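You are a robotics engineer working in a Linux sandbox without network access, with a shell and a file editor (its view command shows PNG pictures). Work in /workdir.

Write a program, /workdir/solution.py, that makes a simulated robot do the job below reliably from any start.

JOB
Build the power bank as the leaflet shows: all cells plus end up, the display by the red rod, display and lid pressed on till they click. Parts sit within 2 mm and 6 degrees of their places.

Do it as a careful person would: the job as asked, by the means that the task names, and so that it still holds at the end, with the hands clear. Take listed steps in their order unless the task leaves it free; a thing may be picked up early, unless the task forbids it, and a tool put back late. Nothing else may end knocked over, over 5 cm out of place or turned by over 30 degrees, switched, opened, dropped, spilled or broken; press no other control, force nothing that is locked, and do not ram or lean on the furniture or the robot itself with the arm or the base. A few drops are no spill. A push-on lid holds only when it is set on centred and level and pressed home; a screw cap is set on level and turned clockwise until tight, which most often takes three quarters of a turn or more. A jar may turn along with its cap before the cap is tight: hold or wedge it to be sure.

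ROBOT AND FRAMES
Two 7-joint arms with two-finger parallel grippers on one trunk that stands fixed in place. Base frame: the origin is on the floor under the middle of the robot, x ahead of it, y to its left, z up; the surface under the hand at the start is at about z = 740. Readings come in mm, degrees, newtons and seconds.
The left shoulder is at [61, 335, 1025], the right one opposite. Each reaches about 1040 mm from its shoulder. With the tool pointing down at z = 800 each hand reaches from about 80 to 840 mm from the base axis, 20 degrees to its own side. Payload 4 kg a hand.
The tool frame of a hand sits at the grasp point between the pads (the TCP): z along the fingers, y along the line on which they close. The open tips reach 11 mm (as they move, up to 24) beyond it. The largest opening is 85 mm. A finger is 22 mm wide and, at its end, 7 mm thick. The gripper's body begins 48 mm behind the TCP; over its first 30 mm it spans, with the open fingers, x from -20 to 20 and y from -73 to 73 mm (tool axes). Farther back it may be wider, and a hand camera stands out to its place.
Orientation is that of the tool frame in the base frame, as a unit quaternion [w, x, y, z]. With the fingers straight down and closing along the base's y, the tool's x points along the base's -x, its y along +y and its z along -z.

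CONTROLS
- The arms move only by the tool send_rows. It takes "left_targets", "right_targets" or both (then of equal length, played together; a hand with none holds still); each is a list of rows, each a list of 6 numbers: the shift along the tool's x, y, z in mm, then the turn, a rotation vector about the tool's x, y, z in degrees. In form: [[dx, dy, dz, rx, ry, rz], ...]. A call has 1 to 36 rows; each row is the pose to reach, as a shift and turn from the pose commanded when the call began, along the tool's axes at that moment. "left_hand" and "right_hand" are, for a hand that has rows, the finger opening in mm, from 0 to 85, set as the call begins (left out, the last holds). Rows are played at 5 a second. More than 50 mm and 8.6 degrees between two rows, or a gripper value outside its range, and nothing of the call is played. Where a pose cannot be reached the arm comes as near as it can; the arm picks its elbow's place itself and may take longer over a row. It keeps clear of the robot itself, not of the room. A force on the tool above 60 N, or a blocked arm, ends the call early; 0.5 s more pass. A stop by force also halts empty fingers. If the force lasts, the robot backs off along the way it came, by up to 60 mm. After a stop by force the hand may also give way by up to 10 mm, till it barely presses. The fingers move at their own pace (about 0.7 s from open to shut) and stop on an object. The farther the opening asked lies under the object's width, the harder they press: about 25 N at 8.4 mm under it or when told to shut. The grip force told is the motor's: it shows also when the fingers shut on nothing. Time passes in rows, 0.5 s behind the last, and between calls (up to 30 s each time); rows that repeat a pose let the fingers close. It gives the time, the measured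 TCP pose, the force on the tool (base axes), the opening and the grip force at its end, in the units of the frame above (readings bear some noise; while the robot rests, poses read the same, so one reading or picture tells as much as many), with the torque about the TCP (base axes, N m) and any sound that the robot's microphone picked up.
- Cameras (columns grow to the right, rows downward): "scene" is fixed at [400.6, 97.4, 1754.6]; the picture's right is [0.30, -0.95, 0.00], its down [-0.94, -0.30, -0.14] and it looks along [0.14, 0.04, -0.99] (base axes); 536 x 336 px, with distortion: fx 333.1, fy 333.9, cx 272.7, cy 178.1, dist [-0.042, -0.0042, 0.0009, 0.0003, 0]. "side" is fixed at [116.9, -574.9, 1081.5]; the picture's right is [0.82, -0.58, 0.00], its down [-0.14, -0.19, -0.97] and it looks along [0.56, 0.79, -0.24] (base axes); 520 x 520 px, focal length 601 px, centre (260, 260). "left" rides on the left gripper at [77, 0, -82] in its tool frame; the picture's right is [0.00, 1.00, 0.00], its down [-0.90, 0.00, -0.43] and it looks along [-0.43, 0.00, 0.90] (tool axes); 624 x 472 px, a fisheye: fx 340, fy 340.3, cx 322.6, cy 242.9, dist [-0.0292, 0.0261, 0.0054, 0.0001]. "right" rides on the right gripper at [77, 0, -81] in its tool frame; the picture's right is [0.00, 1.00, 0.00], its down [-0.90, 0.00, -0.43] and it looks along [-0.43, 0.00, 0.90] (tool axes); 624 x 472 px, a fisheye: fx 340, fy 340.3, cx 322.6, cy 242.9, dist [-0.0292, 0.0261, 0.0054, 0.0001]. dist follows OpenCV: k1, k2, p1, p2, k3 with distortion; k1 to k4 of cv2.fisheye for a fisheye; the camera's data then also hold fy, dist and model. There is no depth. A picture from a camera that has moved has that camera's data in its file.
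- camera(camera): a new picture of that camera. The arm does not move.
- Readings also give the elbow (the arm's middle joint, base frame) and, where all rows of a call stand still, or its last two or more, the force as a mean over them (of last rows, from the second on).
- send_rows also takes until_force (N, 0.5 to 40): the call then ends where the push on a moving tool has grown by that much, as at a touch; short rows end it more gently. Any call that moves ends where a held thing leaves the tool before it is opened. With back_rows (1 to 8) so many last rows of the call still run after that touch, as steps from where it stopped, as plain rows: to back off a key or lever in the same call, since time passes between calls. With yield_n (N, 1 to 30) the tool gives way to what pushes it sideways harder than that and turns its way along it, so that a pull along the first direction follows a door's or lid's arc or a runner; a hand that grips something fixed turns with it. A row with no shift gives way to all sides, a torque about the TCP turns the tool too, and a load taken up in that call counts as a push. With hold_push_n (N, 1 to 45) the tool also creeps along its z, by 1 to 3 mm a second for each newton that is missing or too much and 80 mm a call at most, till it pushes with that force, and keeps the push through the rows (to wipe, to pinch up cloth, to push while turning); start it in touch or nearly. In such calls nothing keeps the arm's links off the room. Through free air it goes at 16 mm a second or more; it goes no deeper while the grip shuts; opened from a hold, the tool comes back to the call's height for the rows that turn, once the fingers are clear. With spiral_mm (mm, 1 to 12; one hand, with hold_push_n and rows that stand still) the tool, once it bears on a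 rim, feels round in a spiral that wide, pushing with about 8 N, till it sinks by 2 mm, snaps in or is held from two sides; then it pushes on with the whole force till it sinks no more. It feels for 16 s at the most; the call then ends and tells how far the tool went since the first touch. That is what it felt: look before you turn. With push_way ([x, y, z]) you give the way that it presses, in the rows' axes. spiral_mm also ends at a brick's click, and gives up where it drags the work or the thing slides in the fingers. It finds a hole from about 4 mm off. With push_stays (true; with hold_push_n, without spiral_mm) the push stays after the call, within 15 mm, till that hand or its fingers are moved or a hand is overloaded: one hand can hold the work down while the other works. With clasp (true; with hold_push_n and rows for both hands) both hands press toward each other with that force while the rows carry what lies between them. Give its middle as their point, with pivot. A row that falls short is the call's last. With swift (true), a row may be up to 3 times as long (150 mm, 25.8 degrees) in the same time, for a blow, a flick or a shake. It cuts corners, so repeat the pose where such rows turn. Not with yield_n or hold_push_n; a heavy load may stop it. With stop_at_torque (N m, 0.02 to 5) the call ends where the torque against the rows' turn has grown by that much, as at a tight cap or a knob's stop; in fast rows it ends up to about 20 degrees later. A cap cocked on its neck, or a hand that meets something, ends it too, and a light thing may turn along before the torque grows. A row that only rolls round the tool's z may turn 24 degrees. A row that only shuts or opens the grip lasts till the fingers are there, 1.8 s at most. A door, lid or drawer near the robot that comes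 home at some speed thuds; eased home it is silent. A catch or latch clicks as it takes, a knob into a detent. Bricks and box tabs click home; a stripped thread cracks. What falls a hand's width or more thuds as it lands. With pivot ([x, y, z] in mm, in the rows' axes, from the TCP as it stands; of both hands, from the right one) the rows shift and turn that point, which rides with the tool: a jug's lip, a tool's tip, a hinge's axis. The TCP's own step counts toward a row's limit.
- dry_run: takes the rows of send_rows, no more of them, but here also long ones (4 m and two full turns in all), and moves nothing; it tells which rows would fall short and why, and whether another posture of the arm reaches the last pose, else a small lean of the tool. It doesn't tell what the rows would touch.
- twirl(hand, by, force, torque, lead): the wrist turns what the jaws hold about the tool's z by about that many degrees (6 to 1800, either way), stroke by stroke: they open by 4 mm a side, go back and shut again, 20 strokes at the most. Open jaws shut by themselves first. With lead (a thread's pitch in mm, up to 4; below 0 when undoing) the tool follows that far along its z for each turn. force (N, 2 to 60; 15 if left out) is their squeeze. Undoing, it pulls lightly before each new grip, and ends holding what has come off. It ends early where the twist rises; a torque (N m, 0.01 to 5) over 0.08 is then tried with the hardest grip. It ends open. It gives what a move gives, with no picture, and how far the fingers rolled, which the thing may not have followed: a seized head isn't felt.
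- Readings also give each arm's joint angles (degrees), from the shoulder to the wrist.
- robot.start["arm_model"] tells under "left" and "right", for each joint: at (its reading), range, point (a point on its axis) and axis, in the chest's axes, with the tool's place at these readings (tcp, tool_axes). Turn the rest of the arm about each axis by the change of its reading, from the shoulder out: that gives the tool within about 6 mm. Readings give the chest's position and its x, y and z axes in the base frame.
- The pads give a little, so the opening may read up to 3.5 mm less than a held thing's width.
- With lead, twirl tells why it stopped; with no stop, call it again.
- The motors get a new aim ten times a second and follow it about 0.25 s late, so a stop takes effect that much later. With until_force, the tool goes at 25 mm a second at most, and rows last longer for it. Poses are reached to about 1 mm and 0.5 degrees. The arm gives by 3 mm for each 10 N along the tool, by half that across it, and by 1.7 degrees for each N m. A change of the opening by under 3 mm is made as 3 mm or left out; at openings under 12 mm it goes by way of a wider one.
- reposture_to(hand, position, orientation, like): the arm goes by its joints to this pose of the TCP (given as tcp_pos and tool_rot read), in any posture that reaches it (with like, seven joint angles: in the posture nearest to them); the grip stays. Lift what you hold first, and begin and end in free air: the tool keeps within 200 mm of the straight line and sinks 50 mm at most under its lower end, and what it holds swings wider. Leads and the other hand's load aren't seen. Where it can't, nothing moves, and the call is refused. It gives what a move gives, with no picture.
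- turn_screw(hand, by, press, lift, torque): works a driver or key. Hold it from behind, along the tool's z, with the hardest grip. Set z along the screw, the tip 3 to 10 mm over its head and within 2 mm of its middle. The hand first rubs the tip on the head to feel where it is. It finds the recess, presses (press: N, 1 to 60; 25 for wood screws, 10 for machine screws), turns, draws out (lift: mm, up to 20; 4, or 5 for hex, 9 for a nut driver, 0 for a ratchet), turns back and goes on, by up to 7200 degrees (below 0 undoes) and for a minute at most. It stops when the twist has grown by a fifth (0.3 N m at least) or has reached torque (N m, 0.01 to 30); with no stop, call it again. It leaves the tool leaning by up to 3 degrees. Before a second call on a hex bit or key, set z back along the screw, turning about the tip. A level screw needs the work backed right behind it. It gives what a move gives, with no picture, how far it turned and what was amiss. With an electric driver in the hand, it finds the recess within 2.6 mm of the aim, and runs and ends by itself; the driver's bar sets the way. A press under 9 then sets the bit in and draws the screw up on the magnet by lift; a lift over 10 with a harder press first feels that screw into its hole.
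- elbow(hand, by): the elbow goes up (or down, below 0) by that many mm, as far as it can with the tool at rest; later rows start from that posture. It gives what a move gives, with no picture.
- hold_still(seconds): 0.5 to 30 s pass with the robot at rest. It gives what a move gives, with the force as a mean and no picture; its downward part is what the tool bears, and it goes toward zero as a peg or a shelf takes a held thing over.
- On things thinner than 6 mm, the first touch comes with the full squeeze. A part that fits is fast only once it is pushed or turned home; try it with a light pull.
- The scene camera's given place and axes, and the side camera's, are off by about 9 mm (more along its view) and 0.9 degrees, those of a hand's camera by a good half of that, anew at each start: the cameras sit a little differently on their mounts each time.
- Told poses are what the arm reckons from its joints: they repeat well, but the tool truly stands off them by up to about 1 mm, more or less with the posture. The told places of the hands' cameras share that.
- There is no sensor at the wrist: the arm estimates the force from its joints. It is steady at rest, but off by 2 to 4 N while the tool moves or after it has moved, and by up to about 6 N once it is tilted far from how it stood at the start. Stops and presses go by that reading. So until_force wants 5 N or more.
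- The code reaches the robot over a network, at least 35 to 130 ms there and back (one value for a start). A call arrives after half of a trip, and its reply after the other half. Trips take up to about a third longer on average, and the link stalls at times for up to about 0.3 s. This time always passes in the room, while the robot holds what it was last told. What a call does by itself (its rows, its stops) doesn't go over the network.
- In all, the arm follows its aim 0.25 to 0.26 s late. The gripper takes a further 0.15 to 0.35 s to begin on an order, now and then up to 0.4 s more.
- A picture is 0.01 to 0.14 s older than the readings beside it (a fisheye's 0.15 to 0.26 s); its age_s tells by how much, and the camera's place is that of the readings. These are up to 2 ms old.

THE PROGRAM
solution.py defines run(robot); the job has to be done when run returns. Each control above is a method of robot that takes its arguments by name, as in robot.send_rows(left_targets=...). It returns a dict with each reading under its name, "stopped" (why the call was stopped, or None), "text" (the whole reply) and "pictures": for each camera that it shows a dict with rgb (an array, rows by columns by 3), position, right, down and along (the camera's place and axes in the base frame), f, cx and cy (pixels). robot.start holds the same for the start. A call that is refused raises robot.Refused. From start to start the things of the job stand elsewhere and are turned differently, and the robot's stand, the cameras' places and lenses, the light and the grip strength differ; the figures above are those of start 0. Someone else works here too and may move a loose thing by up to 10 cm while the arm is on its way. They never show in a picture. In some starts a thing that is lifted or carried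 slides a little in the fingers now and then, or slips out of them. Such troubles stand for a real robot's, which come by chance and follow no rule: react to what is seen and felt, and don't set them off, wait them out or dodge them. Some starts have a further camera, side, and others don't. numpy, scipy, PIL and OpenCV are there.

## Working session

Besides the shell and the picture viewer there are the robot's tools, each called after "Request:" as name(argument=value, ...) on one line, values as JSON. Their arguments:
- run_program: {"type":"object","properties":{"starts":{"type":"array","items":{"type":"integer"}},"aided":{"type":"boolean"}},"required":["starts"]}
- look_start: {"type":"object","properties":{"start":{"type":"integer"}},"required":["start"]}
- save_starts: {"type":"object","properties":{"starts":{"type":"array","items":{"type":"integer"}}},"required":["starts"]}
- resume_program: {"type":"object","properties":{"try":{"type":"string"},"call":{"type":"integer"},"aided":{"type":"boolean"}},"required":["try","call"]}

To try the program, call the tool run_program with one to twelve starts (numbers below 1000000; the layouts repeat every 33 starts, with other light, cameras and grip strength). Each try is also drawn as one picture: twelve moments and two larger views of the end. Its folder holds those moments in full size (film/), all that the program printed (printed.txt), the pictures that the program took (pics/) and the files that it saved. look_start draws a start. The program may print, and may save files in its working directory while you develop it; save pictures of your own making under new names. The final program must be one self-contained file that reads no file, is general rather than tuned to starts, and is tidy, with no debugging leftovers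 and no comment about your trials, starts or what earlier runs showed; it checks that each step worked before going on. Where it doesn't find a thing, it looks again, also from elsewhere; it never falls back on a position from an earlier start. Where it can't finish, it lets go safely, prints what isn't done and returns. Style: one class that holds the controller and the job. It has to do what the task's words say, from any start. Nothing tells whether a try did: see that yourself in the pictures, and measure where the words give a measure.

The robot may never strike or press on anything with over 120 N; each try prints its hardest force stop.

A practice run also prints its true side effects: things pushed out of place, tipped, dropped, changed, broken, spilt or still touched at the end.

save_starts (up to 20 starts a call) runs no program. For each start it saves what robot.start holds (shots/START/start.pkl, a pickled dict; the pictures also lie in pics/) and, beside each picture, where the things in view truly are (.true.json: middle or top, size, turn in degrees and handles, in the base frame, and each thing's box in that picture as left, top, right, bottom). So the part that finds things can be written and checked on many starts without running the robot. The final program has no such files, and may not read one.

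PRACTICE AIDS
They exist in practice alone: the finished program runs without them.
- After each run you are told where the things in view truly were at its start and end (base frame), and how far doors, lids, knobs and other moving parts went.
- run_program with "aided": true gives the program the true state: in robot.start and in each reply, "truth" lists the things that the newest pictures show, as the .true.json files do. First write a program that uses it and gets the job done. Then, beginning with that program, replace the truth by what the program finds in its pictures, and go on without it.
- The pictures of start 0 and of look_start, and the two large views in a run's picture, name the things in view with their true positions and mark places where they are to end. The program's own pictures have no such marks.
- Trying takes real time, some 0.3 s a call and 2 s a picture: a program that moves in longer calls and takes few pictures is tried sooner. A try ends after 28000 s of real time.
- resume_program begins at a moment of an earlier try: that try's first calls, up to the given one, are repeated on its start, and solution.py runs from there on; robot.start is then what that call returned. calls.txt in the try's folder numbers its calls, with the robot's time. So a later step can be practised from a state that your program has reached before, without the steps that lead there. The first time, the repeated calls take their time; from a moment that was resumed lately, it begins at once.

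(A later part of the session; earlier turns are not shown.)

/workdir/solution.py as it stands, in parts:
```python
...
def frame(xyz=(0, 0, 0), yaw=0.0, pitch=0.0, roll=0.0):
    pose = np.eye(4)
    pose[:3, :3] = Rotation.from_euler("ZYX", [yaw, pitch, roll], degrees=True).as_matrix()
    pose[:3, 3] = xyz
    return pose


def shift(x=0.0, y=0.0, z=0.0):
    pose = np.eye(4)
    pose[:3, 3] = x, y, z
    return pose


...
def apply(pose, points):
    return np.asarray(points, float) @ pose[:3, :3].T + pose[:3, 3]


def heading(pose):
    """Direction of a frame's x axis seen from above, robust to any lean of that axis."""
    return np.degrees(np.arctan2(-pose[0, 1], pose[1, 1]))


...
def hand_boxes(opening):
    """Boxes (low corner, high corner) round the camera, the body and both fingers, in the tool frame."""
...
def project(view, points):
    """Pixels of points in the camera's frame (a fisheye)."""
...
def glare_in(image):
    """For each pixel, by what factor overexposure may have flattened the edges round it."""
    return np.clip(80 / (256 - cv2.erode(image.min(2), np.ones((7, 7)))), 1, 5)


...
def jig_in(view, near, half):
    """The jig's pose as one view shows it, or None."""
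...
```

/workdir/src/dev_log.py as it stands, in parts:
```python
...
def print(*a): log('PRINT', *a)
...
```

View /workdir/runs/069_start552/film.png

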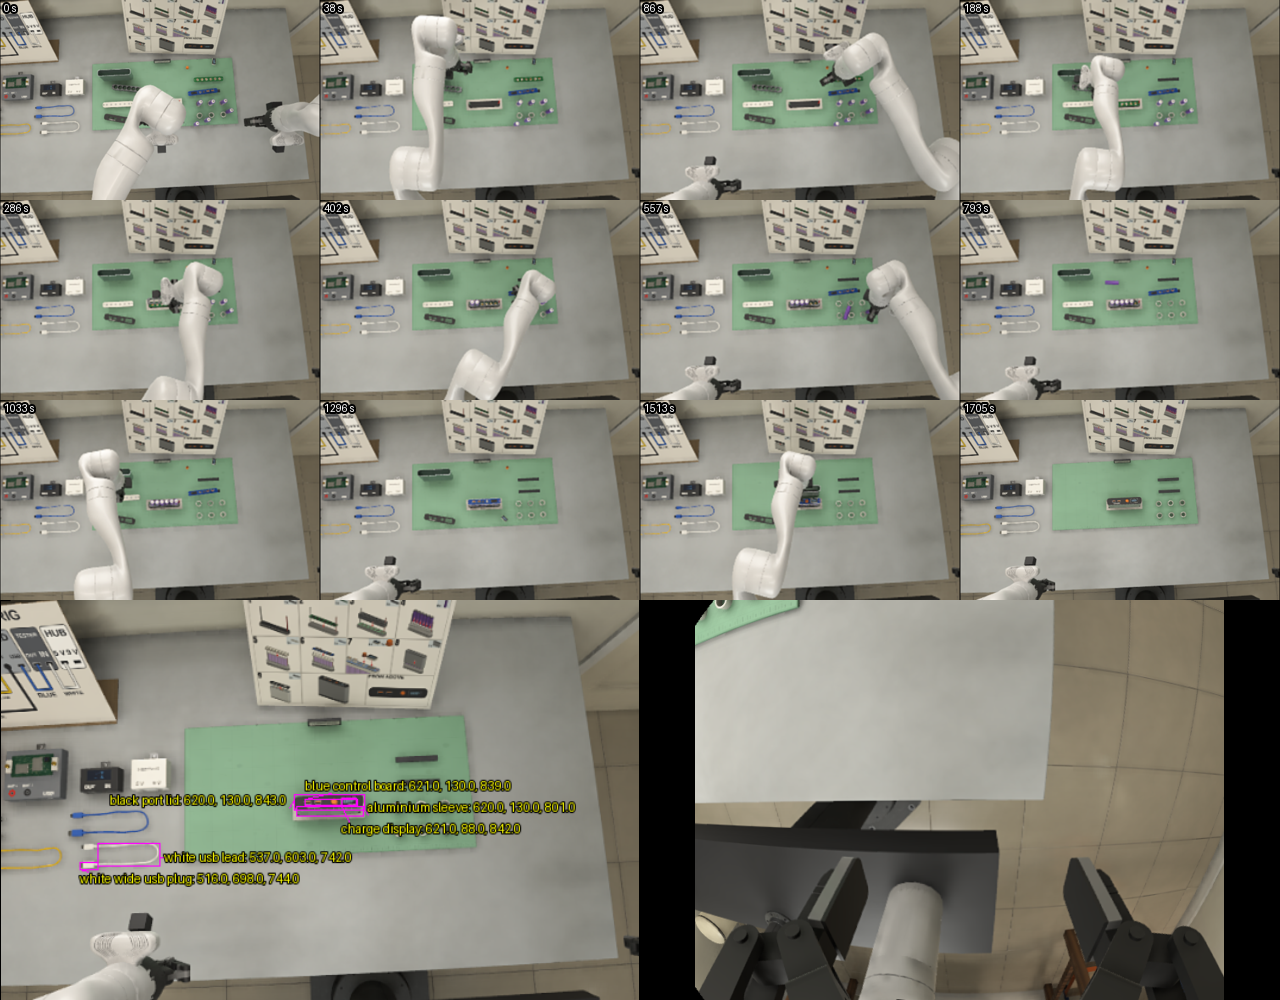

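View /workdir/start0/pics/000_right.png

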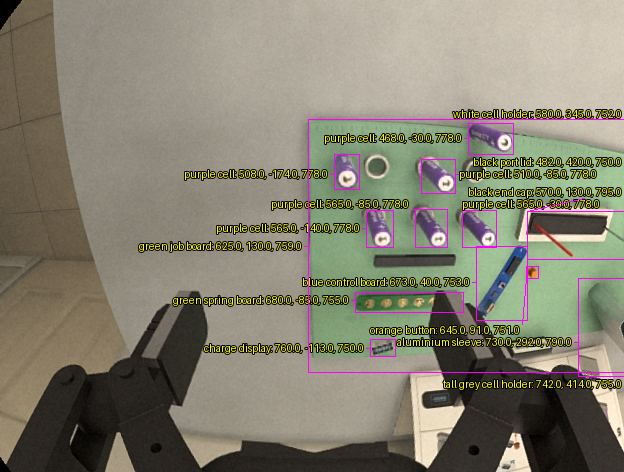

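```bash
cd /workdir; sed -n 355,386p solution.py; sed -n 478,622p solution.py; sed -n 1380,1619p solution.py
```

```text
TABLE, MAT, CEILING = -16.5, -10.5, 110
SAG = 18
ROD = 65.5
PITCH = 20.8
BORES = PITCH * np.arange(-2.5, 3)

JIG_FRAME = [slab(0, 83, 24.6, 2.5, -10, 0, "t"), slab(0, 73.1, 14.6, 0.2, -5, 0, "h")]
RODS = [disc(x, 1.55, 4, 82, "s") for x in (-ROD, ROD)]
JIG = shape(*JIG_FRAME, *RODS)
RISERS = [(shift(y=110), slab(215, 50, 6.5, 0, MAT, -3.5)), (shift(y=52), slab(215, 50, 6.5, 0, MAT, -3.5))]
GROUND = [(shift(), slab(0, 2000, 2000, 0, -60, TABLE)), (shift(y=55), slab(0, 340, 160, 0, -60, MAT)), *RISERS]
RINGS = [(shift(y=y), disc(x, 13.2, MAT, 0)) for x in (160, 215, 270) for y in (-5, -60)]
RING_BOXES = np.array([apply(pose, box_of(ring)) for pose, ring in RINGS])
MAT_BOXES = np.array([apply(pose, box_of(prism)) + [[-1], [1]] for pose, prism in GROUND[1:]])
SIGN = shift(y=209), slab(0, 40, 9, 0, MAT, 23)
LEAFLET = frame((0, 236, TABLE), roll=-28) @ shift(y=10), slab(-12, 252, 10, 0, 0, 320)
CHARGER = shift(y=98), slab(-525, 150, 45, 0, TABLE, 20)
CABLES = shift(y=-45), slab(-550, 152, 68, 0, TABLE, -11)
SCREENS = [(LEAFLET[0], box_of(LEAFLET[1]))]
FIXTURES = [
    (shift(), JIG_FRAME[0]), (shift(), slab(0, 71.5, 13.1, 8.5, 0, 4.2)),
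    *[(shift(), disc(x, 2.5, 0, 85)) for x in (-ROD, ROD)],
    *RINGS, SIGN, LEAFLET, CHARGER, CABLES]
LOOK_ALIKES = [SIGN, LEAFLET, CHARGER, (shift(), JIG_FRAME[0])]
STACK = shift(), slab(0, 68, 6, 0, -10, 85)

# Regions to search: the spots that the right hand looks at (the left one mirrors them), middle and half size.
ON_MAT = ((100, 135), (300, 135), (300, -75), (100, -75)), (0, 20), (440, 260)
ROUND_MAT = ((100, -250), (340, -250), (500, -130), (500, 90)), (0, -80), (660, 360)


ALONG = (0, -18, 18, -36, 36)
SPRING_BOARD = kind_of(
    "spring board", [slab(0, 70, 11, 7.4, 0, 1.6, "t"), *rod_holes(1.6), *[disc(x, 6.4, 0, 1.6, "h") for x in BORES],
                     slab(0, 58.4, 6.4, 6.4, 1.6, 5.2)],
    (-0.25, -0.21), [grip_of(22, -3.5, (-5.8, -2), 60, ALONG),
                     grip_of(12.6, 1.8, (1.8, 2), 60, (0, -PITCH, PITCH), tilts=(0,), cost=6.5)], mottle=0.17)
GREY_HOLDER = kind_of(
    "grey holder", [slab(0, 70.5, 12, 7.6, 0, 18, "tbs"), *rod_holes(18), *[disc(x, 9.5, 0, 18, "h") for x in BORES]],
    NEUTRAL, [grip_of(24, 5, (2, 11), 60, ALONG), end_grip(24, 9, (2, 13))])
CELL = kind_of(
    "cell", [disc(0, 9.1, 0, 65), disc(0, 9.05, 1, 64, "tbs"), disc(0, 7.4, 0, 65, "h"), disc(0, 3.3, 0, 65, "h")],
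    (0.12, 0.22), [grip_of(18.2, 35, (20, 55), 0),
                   grip_of(18.2, 26, (20, 55), 0, (-3, 3), tilts=(45, 60, 90, 135), max_tilt=-1),
                   *[grip_of(width, tip, (-9, 9), 32, offsets, frame((0, 0, 32.5), 0, pitch) @ frame(yaw=yaw), (0,), -1)
                     for width, tip, offsets, yaw in ((18.2, -3, range(-27, 28, 9), 0), (65, -2, (0, -6, 6), 90))
                     for pitch in (90, -90)]],
    [(90, 0), (0, 180)], mottle=0.09)
WHITE_HOLDER = kind_of(
    "white holder", [slab(0, 70.5, 12, 7.55, 0, 12, "tbs"), *rod_holes(12), *[disc(x, 4.5, 0, 12, "h") for x in BORES]],
    NEUTRAL, [grip_of(24, 2.5, (2, 7), 60, ALONG), end_grip(24, 2.5, (2, 7))])
CONTROL_BOARD = kind_of(
    "control board", [slab(0, 70, 11, 7.4, 0, 1.6, "t"), *rod_holes(1.6),
                      *[slab(x, 7.4, 3.7, 0.2, 1.6, 13.3, "to") for x in (-44, -22)],
                      slab(12, 4.5, 4.5, 0.2, 1.6, 5.2, "to"), slab(42, 13, 5.9, 0.2, 1.6, 5.1, "tbo")],
    (-0.11, 0.2), [grip_of(7.4, 3.8, (2.8, 8), 17, (0, -11, 11), shift(x=-33))], directed=True)
DISPLAY = kind_of(
    "display", [slab(0, 15, 8, 0.3, 0, 8, "bs"), slab(0, 14.25, 7.15, 0.2, 0, 8, "h"),
                slab(-1.2, 10.75, 4.65, 0.2, 0, 8, "h"), slab(10.4, 1, 1.85, 0.2, 0, 8, "h"),
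                *[slab(x, 1.85, 2.65, 0.2, 0, 8, "h") for x in (-8.25, -3.65, 0.9, 5.5)]],
    (-0.04, 0), [grip_of(16, 2.2, (2, 4.5), 14, (0, -8, 8), max_tilt=15),
                 grip_of(30, 2, (2, 4.5), 6, (0, -5, 5), frame(yaw=90), max_tilt=-1)], directed=True)
BUTTON = kind_of(
    "button", [disc(0, 6, 1.5, 10.5), disc(0, 5.95, 1.5, 9.5, "tso"), disc(0, 7.3, 0.45, 1.5, "b")],
    (0.26, -0.2), [grip_of(12, 2.8, (2, 6), 0, (0, -6, 6), max_tilt=15),
                   grip_of(12, -3.5, (-4, 7.5), 0, (-2.5, 2.5), tilts=(45,), max_tilt=-1),
                   grip_of(10.5, -4, (-6, 0), 0, (0, -6, 6), frame((0, 0, 5.25), roll=90), (0,), -1)], [(96, 0)])
SLEEVE = kind_of(
    "sleeve", [slab(0, 73, 14.6, 10, 0, 88, "tbs"), slab(0, 71.5, 13.1, 8.5, 0, 88, "h")],
    (-0.07, -0.06), [grip_of(29.2, 63, (40, 75), 60, ALONG), end_grip(29.2, 63, (40, 75))], [(0, 90)])
LID = kind_of(
    "lid", [slab(0, 73, 14.55, 10.2, 6.5, 9, "tbo"), *[slab(x, 8, 4.2, 0.2, 0, 9, "h") for x in (-44, -22)],
            disc(12, 6.8, 0, 9, "h"), slab(42, 15.8, 8.6, 0.2, 0, 9, "h")],
    NEUTRAL, [grip_of(29, 4.5, (2, 4.5), 60, ALONG[:3], max_tilt=0),
              grip_of(29, 2, (2, 5), 60, ALONG, max_tilt=-1), end_grip(29, 2, (2, 5))], directed=True)


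def step_of(kind, x, z, entry, touch, on=None, aside=55, drop=0, clicks=False):
    """A step of the leaflet: the part's seat in the jig, the height at which it first meets the stack,
    where on it the finger tips may press, the part that it is aligned with, how far beside the stack
    it is checked and how far above its seat it is let go."""
    return SimpleNamespace(kind=kind, pose=shift(x, 0, z), entry=entry, touch=touch, on=on, aside=aside,
                           drop=drop, clicks=clicks)


STEPS = [
    step_of(SPRING_BOARD, 0, 4.2, 84, shift(z=5.2), drop=5),
    step_of(GREY_HOLDER, 0, 5.9, 84, shift(z=18)),
    *[step_of(CELL, x, 8.8, 24, frame((0, 0, 65), 90), on=GREY_HOLDER) for x in BORES],
    step_of(WHITE_HOLDER, 0, 64, 84, shift(z=12)),
    step_of(CONTROL_BOARD, 0, 75.7, 84, shift(-33, 0, 13.3)),
    step_of(DISPLAY, 42, 81.3, 85, shift(z=8), on=CONTROL_BOARD, aside=44, drop=0.7, clicks=True),
    step_of(BUTTON, 12, 82.2, 85, None, on=CONTROL_BOARD, aside=44),
    step_of(SLEEVE, 0, 0, 86, shift(-7, -16, 88), on=WHITE_HOLDER),
    step_of(LID, 0, 82, 90, shift(-7, 0, 9), on=CONTROL_BOARD, aside=44, drop=2, clicks=True)]
KINDS = {step.kind.name: step.kind for step in STEPS}
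NUDGES = np.array([(0, -0.9), (0, 0.9), (-1, 0), (1, 0)])


# ---------------------------------------------------------------- recognising things

def jig_in(view, near, half):
    """The jig's pose as one view shows it, or None."""
    plan = overhead([view], near, half, 2)
    top = shape(*JIG_FRAME)
    for _, pose in peaks(plan, *scan(plan, top.points[:, :2], top.normals, range(0, 180, 3)), 3, 30):
        found = fit([view], top, pose, (8, 8, 15, 1.5, 1.5, 3), (6, 4, 3, 2, 2))
        found = fit([view], JIG, found.pose, (3, 3, 5, 1.5, 1.5, 1), (4, 3, 2, 2))
        reds = [tint_at([view], apply(found.pose, [(x, 0, z) for z in range(10, 70, 3)]))[0] for x in (ROD, -ROD)]
        if found.score > 0.6 and abs(reds[0] - reds[1]) > 0.06:
            return found.pose @ frame(yaw=0 if reds[0] > reds[1] else 180)
    return None


def nearest_views(views, point, count=3):
    showing = [view for view in views if in_sight(view, point[None], SCREENS)[0]]
    return sorted(showing, key=lambda view: norm(view.camera[:3, 3] - point))[:count]


def off_tint(tints, colour):
    """How far tints are from a colour, which glare may have paled."""
    share = np.clip(tints @ colour / (colour @ colour), 0.55, 1)
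    return norm(tints - share[..., None] * colour, axis=-1)


def off_colour(views, kind, pose):
    inside = itertools.product(*[np.linspace(low, high, count + 2)[1:-1]
                                 for low, high, count in zip(*box_of(kind.body), (15, 5, 3))])
    return off_tint(tint_at(views, apply(pose, list(inside))), kind.colour)


def shades(view, points):
    """Brightness at a grid of base-frame points."""
    pixels = project(view, apply(inv(view.camera), points)).astype(np.float32)
    return cv2.remap(view.image, pixels, None, cv2.INTER_LINEAR).sum(-1)


def cell_reversed(views, pose, blockers):
    """Whether the nearest view of an end has a cell the other way round: only the plus end has a button.

    A standing cell is judged from close by only, as it will be seen so before it is taken.
    """
    face = np.array([(r * np.cos(angle), r * np.sin(angle), 1)
                     for r in (1.2, 2.4, 3.2, 4, 4.8) for angle in np.arange(16) * np.pi / 8])
    for view in views:
        eye = apply(inv(pose), view.camera[:3, 3])
        end = 65 * (eye[2] > 32)
        points = apply(pose, face * (1, 1, end))
        seen = in_sight(view, points, [(shift(), MAT_BOXES), *blockers])
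        distance = norm(eye - (0, 0, end))
        if abs(eye[2] - end) > 0.4 * distance and seen.mean() > 0.5 and (distance < 220 or lean(pose) > 45):
            shade = shades(view, points[None, seen])[0]
            pattern = shade - face[seen] @ np.linalg.lstsq(face[seen], shade, rcond=None)[0]
            return (pattern.std() > 0.06 * shade.mean()) != (end > 0)
    return False


def display_reversed(views, pose):
    """Whether the battery sign on the display's face fits the views better the other way round."""
    grid = np.stack([*np.meshgrid(np.linspace(-16, 16, 129), np.linspace(-7, 7, 57)), np.full((57, 129), 8)], -1)
    marks = [(1, prism) for prism in DISPLAY.model.prisms[2:]] + [(-1, slab(-1.2, 9.9, 3.8, 0, 0, 8))]
    sign = sum(weight * (np.abs(grid[..., :2] - (prism.x, 0)) < prism.half).all(-1) for weight, prism in marks)
    sign = cv2.GaussianBlur(sign.astype(np.float32), (0, 0), 2)[5:-5, 12:-12]
    forward, backward = (sum(cv2.matchTemplate(shades(view, apply(pose, grid)), way, cv2.TM_CCOEFF_NORMED).max()
                             for view in views) for way in (sign, sign[:, ::-1].copy()))
    return backward > forward


def looks_reversed(views, kind, pose, blockers):
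    """Whether a part whose outline tells nothing of its ends lies the other way round."""
    views = nearest_views(views, apply(pose, box_of(kind.body).mean(0)), len(views))
    if kind is CELL:
        return cell_reversed(views, pose, blockers)
    return kind is DISPLAY and display_reversed(views[:3], pose)


                pose = shift(z=6) @ pose
            heights.append(pose[2, 3] + SAG)
        return [shift(z=height - pose[2, 3]) @ pose for pose, height in zip(path, maximum_filter1d(heights, 3))]

    def carry(self, goal):
        """Takes the load slowly to a pose, by the way that keeps it lowest and farthest from the bench's edge."""
        goal, things = self.carrying(goal), self.obstacles(self.loose)
        level = min(self.arm.aim[2, 3], goal[2, 3]) - SAG
        start, end = (shift(z=level - pose[2, 3]) @ pose for pose in (self.arm.aim, goal))
        line, (dx, dy, _) = self.between(start, end, 20), (end - start)[:3, 3]
        middle = frame((start + end)[:3, 3] / 2, np.degrees(np.arctan2(dy, dx)))
        vias = [shift(*apply(middle, (0, side, 0)) - turned[:3, 3]) @ turned
                for turned in (line[len(line) // 2], start, end) for side in (0, 60, -60, 130, -130)]

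        def risk(way):
            _, y, z = np.array([(row @ self.load.pose)[:3, 3] for row in self.route([*way, goal], 13)]).T
            return np.sum((z - TABLE) ** 2 + np.minimum(y + 60, 0) ** 2)

        for way in sorted((self.way_over(things, start, via, end) for via in vias), key=risk):
            if all(self.reaches(self.hand, pose, REACH + 5) for pose in self.route(way, 24)):
                return self.move(*way, goal, step=13)
        self.travel(goal)

    def carrying(self, pose):
        """The tool pose that brings the load to a pose."""
        return pose @ inv(self.load.pose)

    def let_go(self):
        """Opens the fingers a little and draws them up."""
        self.load = None
        self.move(grip=min(85, self.opening + 10))
        self.move(shift(z=25) @ self.arm.aim, step=13)
        self.move(self.raised(shift(z=25) @ self.arm.aim))

    def set_down(self, goal, moved):
        """Lets go of the load at a goal on the mat, where it comes to rest as the moved part."""
        self.carry(shift(z=30) @ goal)
        self.check_load(self.look())
        self.move(self.carrying(shift(z=30) @ goal))
        self.feel(self.carrying(shift(z=10) @ goal), 9)
        self.feel(self.carrying(shift(z=-1) @ goal), 6, 2)
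        self.let_go()
        self.loose.append(moved)

    def stack_in(self, view, base=None):
        """Where a view shows the stack, going by the jig or by one of the parts built in."""
        jig = fit([view], JIG, shift(), (1, 1, 0.5, 0.1, 0.1, 0.4), (4, 3, 2, 2), self.blockers()).pose
        for step in self.built:
            if step.kind is base:
                found = fit([view], base.model, jig @ step.pose, (0.7, 0.7, 0.5, 0.3, 0.3, 0.4), (4, 3, 2, 2),
                            self.blockers(step))
                return found.pose @ inv(step.pose) if found.score > 0.3 else jig
        return jig

    def lower(self, step, goal, side, nudges):
        """Lines the load up with its seat, seen from one side, and lowers it; tells whether it went home."""
        entry = step.entry - step.pose[2, 3]
        lift = max(step.entry + 9 + 0.15 * step.kind.body.high, 93) - step.pose[2, 3]
        self.carry(shift(0, side * step.aside, lift) @ goal)
        view, held = self.look(), self.load.pose
        if not self.check_load(view):
            return False
        if step.kind is BUTTON and norm((self.load.pose - held)[:3, 3]) > 1.5:
            # On so small a part, a slide down cannot be told from a shift to the side.
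            raise RuntimeError("the button has shifted in the fingers")
        seat = self.stack_in(view, step.on) @ goal
        seat = frame(seat[:3, 3], heading(seat))

        def height():
            return (self.tool @ self.load.pose)[2, 3] - seat[2, 3] - step.drop

        def sinks(force, depth, *nudge):
            if nudge:
                self.move(self.carrying(shift(*nudge, step.drop + height() + 3) @ seat), step=3)
            self.feel(self.carrying(shift(*nudge, z=step.drop - depth) @ seat), force, 1.5)
            if height() > 2:
                self.check_load(self.look())
            if height() > 2 or step.kind is not DISPLAY:
                return height() <= 2
            # The display would fall off the tips of its pins, so it is held until it clicks or the grip gives way.
            self.press()
            self.move(self.tool)
            return self.clicked or height() < -2

        self.move(self.carrying(shift(z=lift) @ seat), step=13)
        if lift < entry + 15 or not self.feel(self.carrying(shift(z=entry + 7) @ seat), 9):
            if sinks(6, 1.5) or sinks(8, 4) or any(sinks(8, 3, *nudge) for nudge in nudges):
                return True
        self.feel(self.raised(self.arm.aim), 15)
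        return False

    def seen_seated(self, step):
        """Whether a picture from where the hand is shows the step's part in its seat."""
        self.move(grip=85)
        view = self.look()
        seat = self.stack_in(view) @ step.pose
        fits = {rise: fit([view], step.kind.model, shift(z=rise) @ seat, (0.6, 0.6, 1, 0.4, 0.3, 1),
                          blockers=self.blockers(step)) for rise in (0, 3, 6, 9)}
        found = fits[max(fits, key=lambda rise: fits[rise].score - rise / 40)]
        off = to_row(inv(seat) @ found.pose)
        return found.score > 0.35 and norm(off[:2]) < 2 and abs(off[2]) < 2 and norm(off[3:]) < 3

    def button_seated(self, step, twist):
        """Whether a picture from above, at that twist, shows the button's outline and colour on its switch."""
        view = self.view_from(step.pose[:3, 3], twist, distance=80)
        seat = self.stack_in(view) @ step.pose
        found = fit([view], BUTTON.model, seat, (0.6, 0.6, 1, 0.4, 0.3, 1), blockers=self.blockers(step))
        return (found.score > 0.35 and norm((found.pose - seat)[:2, 3]) < 2
                and off_colour([view], BUTTON, found.pose) < BUTTON.mottle)

    def press(self, nudge=(0, 0)):
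        """Pushes down without letting up, until just past a click or as hard as the stack bears.

        The arm gives away from its shoulder, so the push slants as far as keeps the tool over the nudged spot.
        """
        spot, outward = self.tool[:2, 3] + nudge, frame(yaw=self.bearing(self.hand, self.tool[:3, 3]))[:2, 0]
        for _ in range(14):
            clicked, slant = self.clicked, 0.5 * (spot - self.tool[:2, 3]) - 0.25 * outward
            self.feel(shift(*slant, -2) @ self.arm.aim, 15, 1)
            if clicked or self.reading[self.hand + "_wrist_force"][2] > 24:
                break

    def felt_seated(self, step, nudge=(0, 0)):
        """Feels with the shut finger tips whether the step's part is home; one yet to click is pressed on."""
        top = step.pose @ step.touch
        tool = min((pointing(top[:3, 3], heading(top) + turn) @ shift(z=-tip_length(0)) for turn in (0, 180)),
                   key=lambda tool: abs(self.twist(self.hand, tool) - 180))
        self.travel(self.raised(tool), grip=0)
        self.feel(shift(z=5) @ tool, 9)
        if step.clicks and not self.clicked:
            self.press(nudge)
        else:
            self.feel(shift(z=-15) @ tool, 8, 1)
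        height = self.tool[2, 3] - tool[2, 3]
        self.move(self.raised(shift(z=50) @ self.arm.aim))
        return self.clicked and height < 2 if step.clicks else abs(height) < 1.5

    def fit_in(self, step, goal):
        """Puts the load into its seat and makes sure of it."""
        name, over_seat = step.kind.name, self.carrying(goal)[:2, 3]
        near_side = np.copysign(1, self.tool[1, 3])
        self.clicked = False
        try:
            if not any(self.lower(step, goal, side * near_side, wide * NUDGES)
                       for side, wide in ((1, 1), (-1, 2), (1, 1.4))):
                raise RuntimeError(f"the {name} does not go into its seat")
        except RuntimeError:
            # A part that slips out right above its seat may well have dropped into it.
            if self.load or norm(self.tool[:2, 3] - over_seat) > 8:
                raise
        if step.clicks:
            self.move(shift(z=1.2) @ self.tool)
        self.let_go()
        if step.clicks:
            home = any(self.felt_seated(step, nudge) for nudge in ((0, 0), *NUDGES, *2 * NUDGES))
        elif step.kind is BUTTON:
            home = any(self.button_seated(step, twist) for twist in (180, 110, 250))
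        else:
            home = self.seen_seated(step) or self.felt_seated(step)
        if not home:
            raise RuntimeError(f"the {name} does not sit in its place")
        self.built.append(step)

    # ------------------------------------------------------------ the job

    def look_again(self, kind):
        """Takes stock anew: on the mat and, until a part of the kind shows, round it and from other sides."""
        for twist, least in ((180, 0.8), (120, 0.6), (240, 0)):
            views = []
            for spots, *region in (ON_MAT, ROUND_MAT):
                for hand in sorted(self.arms, key=lambda hand: hand != self.hand):
                    views += self.survey(hand, spots, twist)
                self.confirm(views)
                self.take_stock(views, *region, least)
                if any(part.kind is kind for part in self.loose):
                    return

    def advance(self, step):
        """Makes one move toward a step."""
        if any(map(self.missing, KINDS.values())):
            self.look_again(step.kind)
        plan = self.choose(step)
        if not plan:
            self.vacant += [part for part in self.loose if part.kind is step.kind or part.score < 0.45]
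            self.loose = []
            raise RuntimeError(f"there is no way to take the {step.kind.name}")
        if not self.approach(plan):
            return
        if plan.push is not None:
            self.shove(plan)
        elif self.take(plan):
            if plan.moved:
                self.set_down(plan.goal, plan.moved)
            else:
                self.fit_in(step, plan.goal)

    def free_hand(self):
        """Sets down what the hand holds and draws it up."""
        if not self.load:
            return self.let_go()
        kind, hold, things = self.load.kind, self.load.hold, self.obstacles(self.loose)
        for rest in kind.rests[:2]:
            for spot in self.free_spots(kind, rest, self.loose):
                moved = placed(kind, rest, spot)
                goal = self.placing(kind, self.hand, hold, release_pose(moved, hold), 15, things)
                if goal is not None:
                    return self.set_down(goal, moved)
        raise RuntimeError(f"there is no room for the {kind.name}")

    def attempt(self, action, *arguments):
        """Tries an action; tells whether it went through."""
        try:
            action(*arguments)
        except (RuntimeError, self.robot.Refused) as error:
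            print("Setback:", error)
            return False
        return True

    def complete(self, step):
        """Works at a step until it is done or has failed too often; tells whether it is done."""
        setbacks = 0
        for _ in range(20):
            if not self.attempt(self.advance, step):
                setbacks += 1
                if not any(self.attempt(self.free_hand) for _ in range(3)) or setbacks == 4:
                    break
            if self.built and self.built[-1] is step:
                return True
        return False

    def build(self):
        if any(self.attempt(self.first_look) for _ in range(2)):
            all(self.complete(step) for step in STEPS)
            self.attempt(self.travel, self.arm.park)
        for step in STEPS[len(self.built):]:
            print("Not fitted:", step.kind.name)


def run(robot):
    PowerBankBuilder(robot).build()
```

```bash
cd /workdir; ls runs/069_start552/pics | head -8; cat runs/069_start552/pics/$(ls runs/069_start552/pics | grep json | sed -n 20p); echo; head -20 runs/069_start552/calls.txt | cut -c1-200; for d in runs/068_* runs/069_*; do echo $d $(ls $d/pics/*.png $d/pics/*.jpg 2>/dev/null | wc -l) $(cmp $d/solution.py solution.py && echo same); done
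```

```text
000_left.json
000_left.png
000_right.json
000_right.png
000_scene.json
000_scene.png
000_side.json
000_side.png
{"position": [752.3, 37.6, 1045.7], "right": [0.4726, -0.8812, -0.0], "down": [-0.8411, -0.4511, 0.2986], "along": [-0.2631, -0.1411, -0.9544], "f": 340.0, "cx": 322.6, "cy": 242.9, "fy": 340.3, "dist": [-0.0292, 0.0261, 0.0054, 0.0001], "model": "fisheye", "age_s": 0.199}
1 5.5 s send_rows
2 6.8 s send_rows
3 12.2 s send_rows
4 13.2 s send_rows
5 14.4 s hold_still
6 14.5 s camera
7 17.2 s send_rows
8 18.3 s hold_still
9 18.3 s camera
10 21.5 s send_rows
11 22.6 s hold_still
12 22.7 s camera
13 24.7 s send_rows
14 25.8 s hold_still
15 25.8 s camera
16 31.1 s send_rows
17 32.1 s hold_still
18 32.2 s camera
19 34.2 s send_rows
20 35.3 s hold_still
runs/068_start544 156 same
runs/068_start545 95 same
runs/069_start546 136 same
runs/069_start547 98 same
runs/069_start548 99 same
runs/069_start549 92 same
runs/069_start550 118 same
runs/069_start551 91 same
runs/069_start552 196 same
runs/069_start553 101 same
```

```bash
cd /workdir; cat > /tmp/cellrows.py <<'EOF'
import json, glob, sys, numpy as np, cv2, os
sys.path.insert(0,'/workdir')
import solution as S
from types import SimpleNamespace
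def load(f):
    j=json.load(open(f)); img=cv2.imread(f[:-5]+'.png')
    cam=np.eye(4); cam[:3,0]=j['right']; cam[:3,1]=j['down']; cam[:3,2]=j['along']; cam[:3,3]=j['position']
    return j,img,cam
def proj(j,cam,P):
    p=(P-cam[:3,3])@cam[:3,:3]
    K=np.array([[j['f'],0,j['cx']],[0,j['fy'],j['cy']],[0,0,1]])
    if (p[:,2]<1).any(): return None
    return cv2.fisheye.projectPoints(p[None].astype(float),np.zeros(3),np.zeros(3),K,np.array(j['dist']))[0][0]
for d in sorted(glob.glob('runs/068_*')+glob.glob('runs/069_*')):
    fs=[f for f in sorted(glob.glob(d+'/pics/*.json')) if 'left' in f or 'right' in f]
    print(d,len(fs))
EOF
python3 /tmp/cellrows.py; sed -n 826,960p solution.py
```

```text
runs/068_start544 154
runs/068_start545 93
runs/069_start546 134
runs/069_start547 96
runs/069_start548 97
runs/069_start549 90
runs/069_start550 116
runs/069_start551 89
runs/069_start552 194
runs/069_start553 99
class PowerBankBuilder:
    """The controller and the job. Once the jig is found, all poses count from it."""

    def __init__(self, robot):
        self.robot = robot
        self.reading = robot.start
        self.hand = "right"
        self.arms = {}
        for hand in ("left", "right"):
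            shoulder = np.add(robot.start["arm_model"][hand]["point"][1], robot.start["chest position"])
            self.arms[hand] = SimpleNamespace(
                shoulder=shoulder, origin=np.eye(4), mount=MOUNT, aim=self.told(hand), doubt=np.ones(6),
                park=pointing((330, 1.25 * shoulder[1], BENCH + 260), 180), posture=robot.start[hand + "_joint angles"])
        self.loose = []
        self.built = []
        self.vacant = []
        self.tried = []
        self.load = None
        self.clicked = False

    # ------------------------------------------------------------ the arms

    @property
    def arm(self):
        return self.arms[self.hand]

    @property
    def tool(self):
        return inv(self.arm.origin) @ self.told(self.hand)

    @property
    def opening(self):
        return self.reading[self.hand + "_opening"]

    def told(self, hand):
        w, x, y, z = self.reading[hand + "_tool_rot"]
        pose = shift(*self.reading[hand + "_tcp_pos"])
        pose[:3, :3] = Rotation.from_quat([x, y, z, w]).as_matrix()
        return pose

    def rebase(self, hand, origin):
        """Lets the hand's poses count from a new origin."""
        arm, back = self.arms[hand], inv(origin)
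        arm.origin, arm.shoulder = arm.origin @ origin, apply(back, arm.shoulder)
        arm.aim, arm.park = back @ arm.aim, back @ arm.park

    def bearing(self, hand, point):
        dx, dy, _ = point - self.arms[hand].shoulder
        return np.degrees(np.arctan2(dy, dx))

    def twist(self, hand, tool):
        """The tool's heading against the arm's; the wrist cannot turn through its stop."""
        stop = 25 if hand == "right" else -25
        return (heading(tool) - self.bearing(hand, apply(tool, (0, 0, -WRIST))) - stop) % 360 + stop

    def reaches(self, hand, tool, reach=REACH):
        """Whether the arm can take the pose, with its elbow up and its wrist well within range."""
        wrist = apply(tool, (0, 0, -WRIST)) - self.arms[hand].shoulder
        span = norm(wrist)
        if not (330 < span < reach and 35 < self.twist(hand, tool) < 325):
            return False
        rise = np.arcsin(wrist[2] / span) - np.arccos(
            (span ** 2 + FOREARM ** 2 - UPPER_ARM ** 2) / (2 * span * FOREARM))
        forearm = np.r_[np.cos(rise) * wrist[:2] / norm(wrist[:2]), np.sin(rise)]
        return 10 < np.degrees(np.arccos(forearm @ tool[:3, 2])) < 104

    def within_reach(self, tool, pivot):
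        """The pose, leant about the pivot no more than the arm's length asks."""
        axis = np.cross(tool[:3, 2], pivot - self.arm.shoulder)
        nudge = shift(*pivot) @ from_row(np.r_[0, 0, 0, 0.5 * axis / norm(axis)]) @ shift(*-pivot)
        for _ in range(90):
            if norm(apply(tool, (0, 0, -WRIST)) - self.arm.shoulder) < REACH + 3:
                break
            tool = nudge @ tool
        return tool

    def between(self, start, goal, step):
        """Poses from start to goal, a row apart."""
        first = heading(start)
        turn = self.twist(self.hand, goal) - self.twist(self.hand, start)
        turn += wrap(heading(goal) - first - turn)
        upright = frame(yaw=-first) @ start
        swing = to_row(frame(yaw=-first - turn) @ goal @ inv(upright)) * (0, 0, 0, 1, 1, 1)
        way = goal[:3, 3] - start[:3, 3]
        count = int(max(1, np.ceil(norm(way) / step), np.ceil(np.hypot(turn, norm(swing)) / 8)))
        poses = []
        for share in np.arange(1, count + 1) / count:
            pose = frame(yaw=first + share * turn) @ from_row(share * swing) @ upright
            pose[:3, 3] = start[:3, 3] + share * way
            poses.append(pose)
        return poses

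    def play(self, path, **options):
        """Sends one call of rows; tells whether the arm was stopped on the way."""
        arm = self.arm
        options[self.hand + "_targets"] = [to_row(inv(arm.aim) @ pose).tolist() for pose in path]
        self.reading = self.robot.send_rows(**options)
        self.clicked |= "snap" in str(self.reading.get("heard"))
        stopped = self.reading["stopped"]
        error = to_row(inv(path[-1]) @ self.tool)
        travel = norm(path[-1][:3, 3] - arm.aim[:3, 3])
        free = not stopped and "until_force" not in options and norm(to_row(inv(arm.aim) @ path[-1])) > 2
        short = free and max(norm(error[:3]) / 6, norm(error[3:]) / 3) > 1
        if stopped or short:
            arm.aim, arm.doubt = self.tool, np.ones(6)
        elif free and travel > 2:
            # Rows count from the pose last commanded, which shows only through noisy readings.
            doubt = arm.doubt + np.repeat([(travel / 300) ** 2, 0.01], 3)
            arm.doubt = doubt / (doubt + 1)
            arm.aim = path[-1] @ from_row(arm.doubt * error)
        else:
            arm.aim = path[-1]
        if self.load and (self.opening < self.load.hold.width - 4 or "left the tool" in str(stopped)):
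            name, self.load = self.load.kind.name, None
            raise RuntimeError(f"the {name} slipped out of the fingers")
        if short:
            self.regain_posture()
            raise RuntimeError(f"the {self.hand} arm fell short")
        return bool(stopped)

    def regain_posture(self):
        """Takes the arm by its joints to an upright pose in its usual posture."""
        place = self.tool[:3, 3]
        tool = self.raised(pointing(place, self.bearing(self.hand, place) + 180), CEILING + 60)
        tool = self.arm.origin @ self.within_reach(tool, tool[:3, 3])
        x, y, z, w = Rotation.from_matrix(tool[:3, :3]).as_quat()
        self.reading = self.robot.reposture_to(
            hand=self.hand, position=tool[:3, 3].tolist(), orientation=[w, x, y, z], like=self.arm.posture)
        self.arm.aim = self.tool

    def route(self, goals, step):
        """Rows from the present aim by way of the goals, all within the arm's reach."""
        path = [self.arm.aim]
        for start, goal in zip([self.arm.aim, *goals], goals):
            for pose in self.between(start, goal, step):
```

```bash
cd /workdir; grep -n "def look(" -A32 solution.py; grep -n "def first_look" -A32 solution.py; sed -n 165,200p solution.py
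```

```text
1003:    def look(self):
1004-        self.reading = self.robot.hold_still(seconds=0.5)
1005-        picture = self.robot.camera(camera=self.hand)["pictures"][self.hand]
1006-        left, _, right = np.linalg.svd(np.array([picture["right"], picture["down"], picture["along"]]).T)
1007-        tool = self.told(self.hand)
1008-        tool[:3, :3] = left @ right @ MOUNT[:3, :3].T
1009-        tool = inv(self.arm.origin) @ tool
1010-        image = cv2.GaussianBlur(picture["rgb"].astype(np.float32), (0, 0), 0.6)
1011-        return SimpleNamespace(
1012-            tool=tool, camera=tool @ self.arm.mount, hand_boxes=hand_boxes(self.opening)[1:] + [[-1.2], [1.2]],
1013-            lens=[picture["f"], picture["fy"], picture["cx"], picture["cy"], *picture["dist"]],
1014-            image=image, glare=glare_in(image))
1015-
1016-    def view_from(self, spot, twist=180, tilt=0, distance=150):
1017-        """Takes a picture of a spot from above it."""
1018-        spot = np.asarray(spot, float)
1019-        tool = pointing(spot, self.bearing(self.hand, spot) + twist, tilt) @ shift(-35, 0, -distance)
1020-        self.travel(self.raised(self.within_reach(tool, spot)), grip=85)
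1021-        return self.look()
1022-
1023-    def find_jig(self):
1024-        """Looks over the bench until the jig shows, and counts from there."""
1025-        for hand, arm in self.arms.items():
1026-            self.rebase(hand, inv(arm.origin) @ shift(z=BENCH - TABLE))
1027-        for hand, x, y in (("left", 600, 150), ("left", 600, 330), ("left", 450, 200),
1028-                           ("right", 600, 0), ("right", 600, -300), ("right", 450, -200)):
1029-            self.use(hand)
1030-            jig = jig_in(self.view_from((x, y, 0), distance=220), (x, y, 0), (200, 280))
1031-            if jig is not None:
1032-                for name in self.arms:
1033-                    self.rebase(name, frame((*jig[:2, 3], 0), heading(jig)))
1034-                return
1035-        raise RuntimeError("the jig was not found")
1075:    def first_look(self):
1076-        """Calibrates both cameras and finds the parts."""
1077-        self.find_jig()
1078-        views, (spots, *region) = [], ON_MAT
1079-        for hand in self.arms:
1080-            self.use(hand)
1081-            own = [self.view_from((0, 0, 0), twist, tilt)
1082-                   for twist, tilt in ((180, -15), (100, -15), (100, 15), (260, 15), (260, -15))]
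1083-            views += self.survey(hand, spots)
1084-            self.calibrate(own + views[-len(spots):])
1085-        self.take_stock(views, *region)
1086-
1087-    def missing(self, kind):
1088-        """How many parts of a kind are neither built in nor known to lie on the bench."""
1089-        return sum(step.kind is kind for step in STEPS[len(self.built):]) - sum(
1090-            part.kind is kind for part in self.loose)
1091-
1092-    def accept(self, findings, least):
1093-        """Takes the best findings of missing parts for true, down to a least merit."""
1094-        for part in findings:
1095-            part.merit -= 0.4 * sum(other.kind is part.kind and norm(other.pose[:3, 3] - part.pose[:3, 3]) < 10
1096-                                    for other in self.vacant)
1097-        for part in sorted(findings, key=lambda part: -part.merit):
1098-            if (part.merit > least and self.missing(part.kind)
1099-                    and not any(overlap(part, bodies(other)) for other in self.loose)):
1100-                self.loose.append(part)
1101-
1102-    def take_stock(self, views, centre, half, least=0.8):
1103-        """Searches a region of the views for missing parts: as they usually rest, toppled, and on other things."""
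1104-        def sweep(ways, raised=False):
1105-            things = self.surroundings(self.loose)
1106-            self.accept([part for kind, rest in ways if self.missing(kind)
1107-                         for part in search(views, kind, rest, centre, half, things, raised)], least)
            angle = np.arctan2(dy, dx) + side * np.arccos(min(ratio, 1))
            normal = np.array([np.cos(angle), np.sin(angle)])
            if ratio < 1 and normal[0] * sx > 0 and normal[1] * sy > 0:
                points.append(np.c_[np.tile(centre + prism.radius * normal, (len(heights), 1)), heights])
                tangents.append(np.tile([0, 0, 1.0], (len(heights), 1)))
                owners.append(np.full(len(heights), index))
    points, tangents, owners = np.vstack(points), np.vstack(tangents), np.concatenate(owners)
    seen = np.ones(len(points), bool)
    for index, prism in enumerate(model.prisms):
        if "o" in prism.edges:
            seen &= (owners == index) | (free_share(points, eye, box_of(prism) + [[0.15], [-0.15]]) == 1)
    return points[seen], tangents[seen]


# ---------------------------------------------------------------- edge fitting

def project(view, points):
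    """Pixels of points in the camera's frame (a fisheye)."""
    fx, fy, cx, cy, k1, k2, k3, k4 = view.lens
    radius = np.hypot(points[..., 0], points[..., 1]) + 1e-9
    angle = np.arctan2(radius, points[..., 2])
    square = angle * angle
    scale = angle * (1 + square * (k1 + square * (k2 + square * (k3 + square * k4)))) / radius
    return np.stack([fx * points[..., 0] * scale + cx, fy * points[..., 1] * scale + cy], -1)


def glare_in(image):
    """For each pixel, by what factor overexposure may have flattened the edges round it."""
    return np.clip(80 / (256 - cv2.erode(image.min(2), np.ones((7, 7)))), 1, 5)


def in_sight(view, points, blockers=()):
    """Which base-frame points lie in the picture, clear of the hand and of (pose, box) blockers."""
    pixels = project(view, apply(inv(view.camera), points))
    rows, columns = view.image.shape[:2]
    seen = ((pixels > 6) & (pixels < (columns - 7, rows - 7))).all(1)
```

```bash
cd /workdir; cat > /tmp/cellrows.py <<'EOF'
import json, glob, sys, numpy as np, cv2, os
sys.dont_write_bytecode=True
sys.path.insert(0,'/workdir')
import solution as S
from types import SimpleNamespace as N
from numpy.linalg import inv, norm
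def view(f, origin):
    j=json.load(open(f)); rgb=cv2.imread(f[:-5]+'.png')[...,::-1]
    cam=np.eye(4); u,_,v=np.linalg.svd(np.array([j['right'],j['down'],j['along']]).T); cam[:3,:3]=u@v; cam[:3,3]=j['position']
    cam=inv(origin)@cam
    im=cv2.GaussianBlur(rgb.astype(np.float32),(0,0),0.6)
    return N(tool=cam@inv(S.MOUNT),camera=cam,hand_boxes=S.hand_boxes(85)[1:]+[[-1.2],[1.2]],lens=[j['f'],j['fy'],j['cx'],j['cy'],*j['dist']],image=im,glare=S.glare_in(im),rgb=rgb,name=os.path.basename(f))
rows=[]
for d in sorted(glob.glob('runs/068_*')+glob.glob('runs/069_*')):
    fs=[f for f in sorted(glob.glob(d+'/pics/*.json')) if ('left' in f or 'right' in f) and not os.path.basename(f).startswith('000')]
    o=S.shift(z=S.BENCH-S.TABLE); jig=None
    for f in fs[:4]:
        jig=S.jig_in(view(f,o),(600,150,0),(200,280))
        if jig is not None: break
    o=o@S.frame((*jig[:2,3],0),S.heading(jig))
    gx,gy=np.meshgrid(np.linspace(-80,80,640),np.linspace(18,-18,144))
    grid=np.stack([gx,gy,np.full_like(gx,73.8)],-1)
    best=[]
    for f in fs:
        v=view(f,o); eye=v.camera[:3,3]
        if norm(eye-(0,0,74))>300 or eye[2]<130: continue
        pc=S.apply(inv(v.camera),grid)
        if (pc[...,2]<10).any(): continue
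        px=S.project(v,pc).astype(np.float32)
        im=cv2.remap(np.ascontiguousarray(v.rgb),px,None,cv2.INTER_CUBIC)
        g=im.astype(float).min(2)
        # brightness of six end faces against the gaps between them
        sc=-1e9
        for dx in range(-4,5,2):
          for dy in range(-6,7,2):
            vals=[]
            for x in S.BORES:
                r=np.hypot(gx[::4,::4]-x-dx,gy[::4,::4]-dy); gg=g[::4,::4]
                vals.append(gg[r<7].mean()-gg[(r>9.3)&(r<11)].mean())
            sc=max(sc,min(vals))
        best.append((sc,v.name,im))
    best.sort(key=lambda t:-t[0])
    tiles=[]
    for sc,name,im in best[:2]:
        im=im[...,::-1].copy(); cv2.putText(im,d[-3:]+' '+name[:-5],(2,12),0,0.45,(0,255,255),1); tiles.append(im)
    print(d,[(round(b[0]),b[1]) for b in best[:3]])
    rows.append(np.hstack(tiles))
cv2.imwrite('/tmp/cellrows.png',np.vstack(rows))
EOF
python3 /tmp/cellrows.py
```

```text
runs/068_start544 [(55, '499_left.json'), (48, '040_left.json'), (42, '169_left.json')]
runs/068_start545 [(39, '040_left.json'), (31, '008_left.json'), (26, '336_left.json')]
runs/069_start546 [(26, '505_left.json'), (25, '522_left.json'), (24, '049_right.json')]
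runs/069_start547 [(37, '040_left.json'), (35, '008_left.json'), (28, '026_left.json')]
runs/069_start548 [(52, '040_left.json'), (39, '326_left.json'), (36, '008_left.json')]
runs/069_start549 [(39, '040_left.json'), (28, '008_left.json'), (27, '045_right.json')]
runs/069_start550 [(66, '353_right.json'), (29, '063_right.json'), (26, '012_left.json')]
runs/069_start551 [(75, '327_left.json'), (69, '308_right.json'), (44, '040_left.json')]
runs/069_start552 [(76, '575_right.json'), (39, '571_left.json'), (38, '357_right.json')]
runs/069_start553 [(53, '040_left.json'), (40, '008_left.json'), (33, '335_left.json')]
```

```bash
cd /workdir; sed -i 's/        v=view(f,o); eye=v.camera\[:3,3\]/        if int(os.path.basename(f).split("_")[0])<280: continue\n        v=view(f,o); eye=v.camera[:3,3]/' /tmp/cellrows.py; python3 /tmp/cellrows.py
```

```text
runs/068_start544 [(55, '499_left.json'), (42, '517_left.json'), (39, '304_left.json')]
runs/068_start545 [(26, '336_left.json'), (17, '309_right.json'), (16, '328_left.json')]
runs/069_start546 [(26, '505_left.json'), (25, '522_left.json'), (21, '496_left.json')]
runs/069_start547 [(24, '362_left.json'), (21, '335_left.json'), (20, '391_left.json')]
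runs/069_start548 [(39, '326_left.json'), (26, '308_left.json'), (25, '334_left.json')]
runs/069_start549 [(24, '333_left.json'), (6, '296_left.json'), (6, '456_left.json')]
runs/069_start550 [(66, '353_right.json'), (24, '373_left.json'), (21, '381_left.json')]
runs/069_start551 [(75, '327_left.json'), (69, '308_right.json'), (24, '336_left.json')]
runs/069_start552 [(76, '575_right.json'), (39, '571_left.json'), (38, '357_right.json')]
runs/069_start553 [(33, '335_left.json'), (25, '353_left.json'), (24, '308_left.json')]
```

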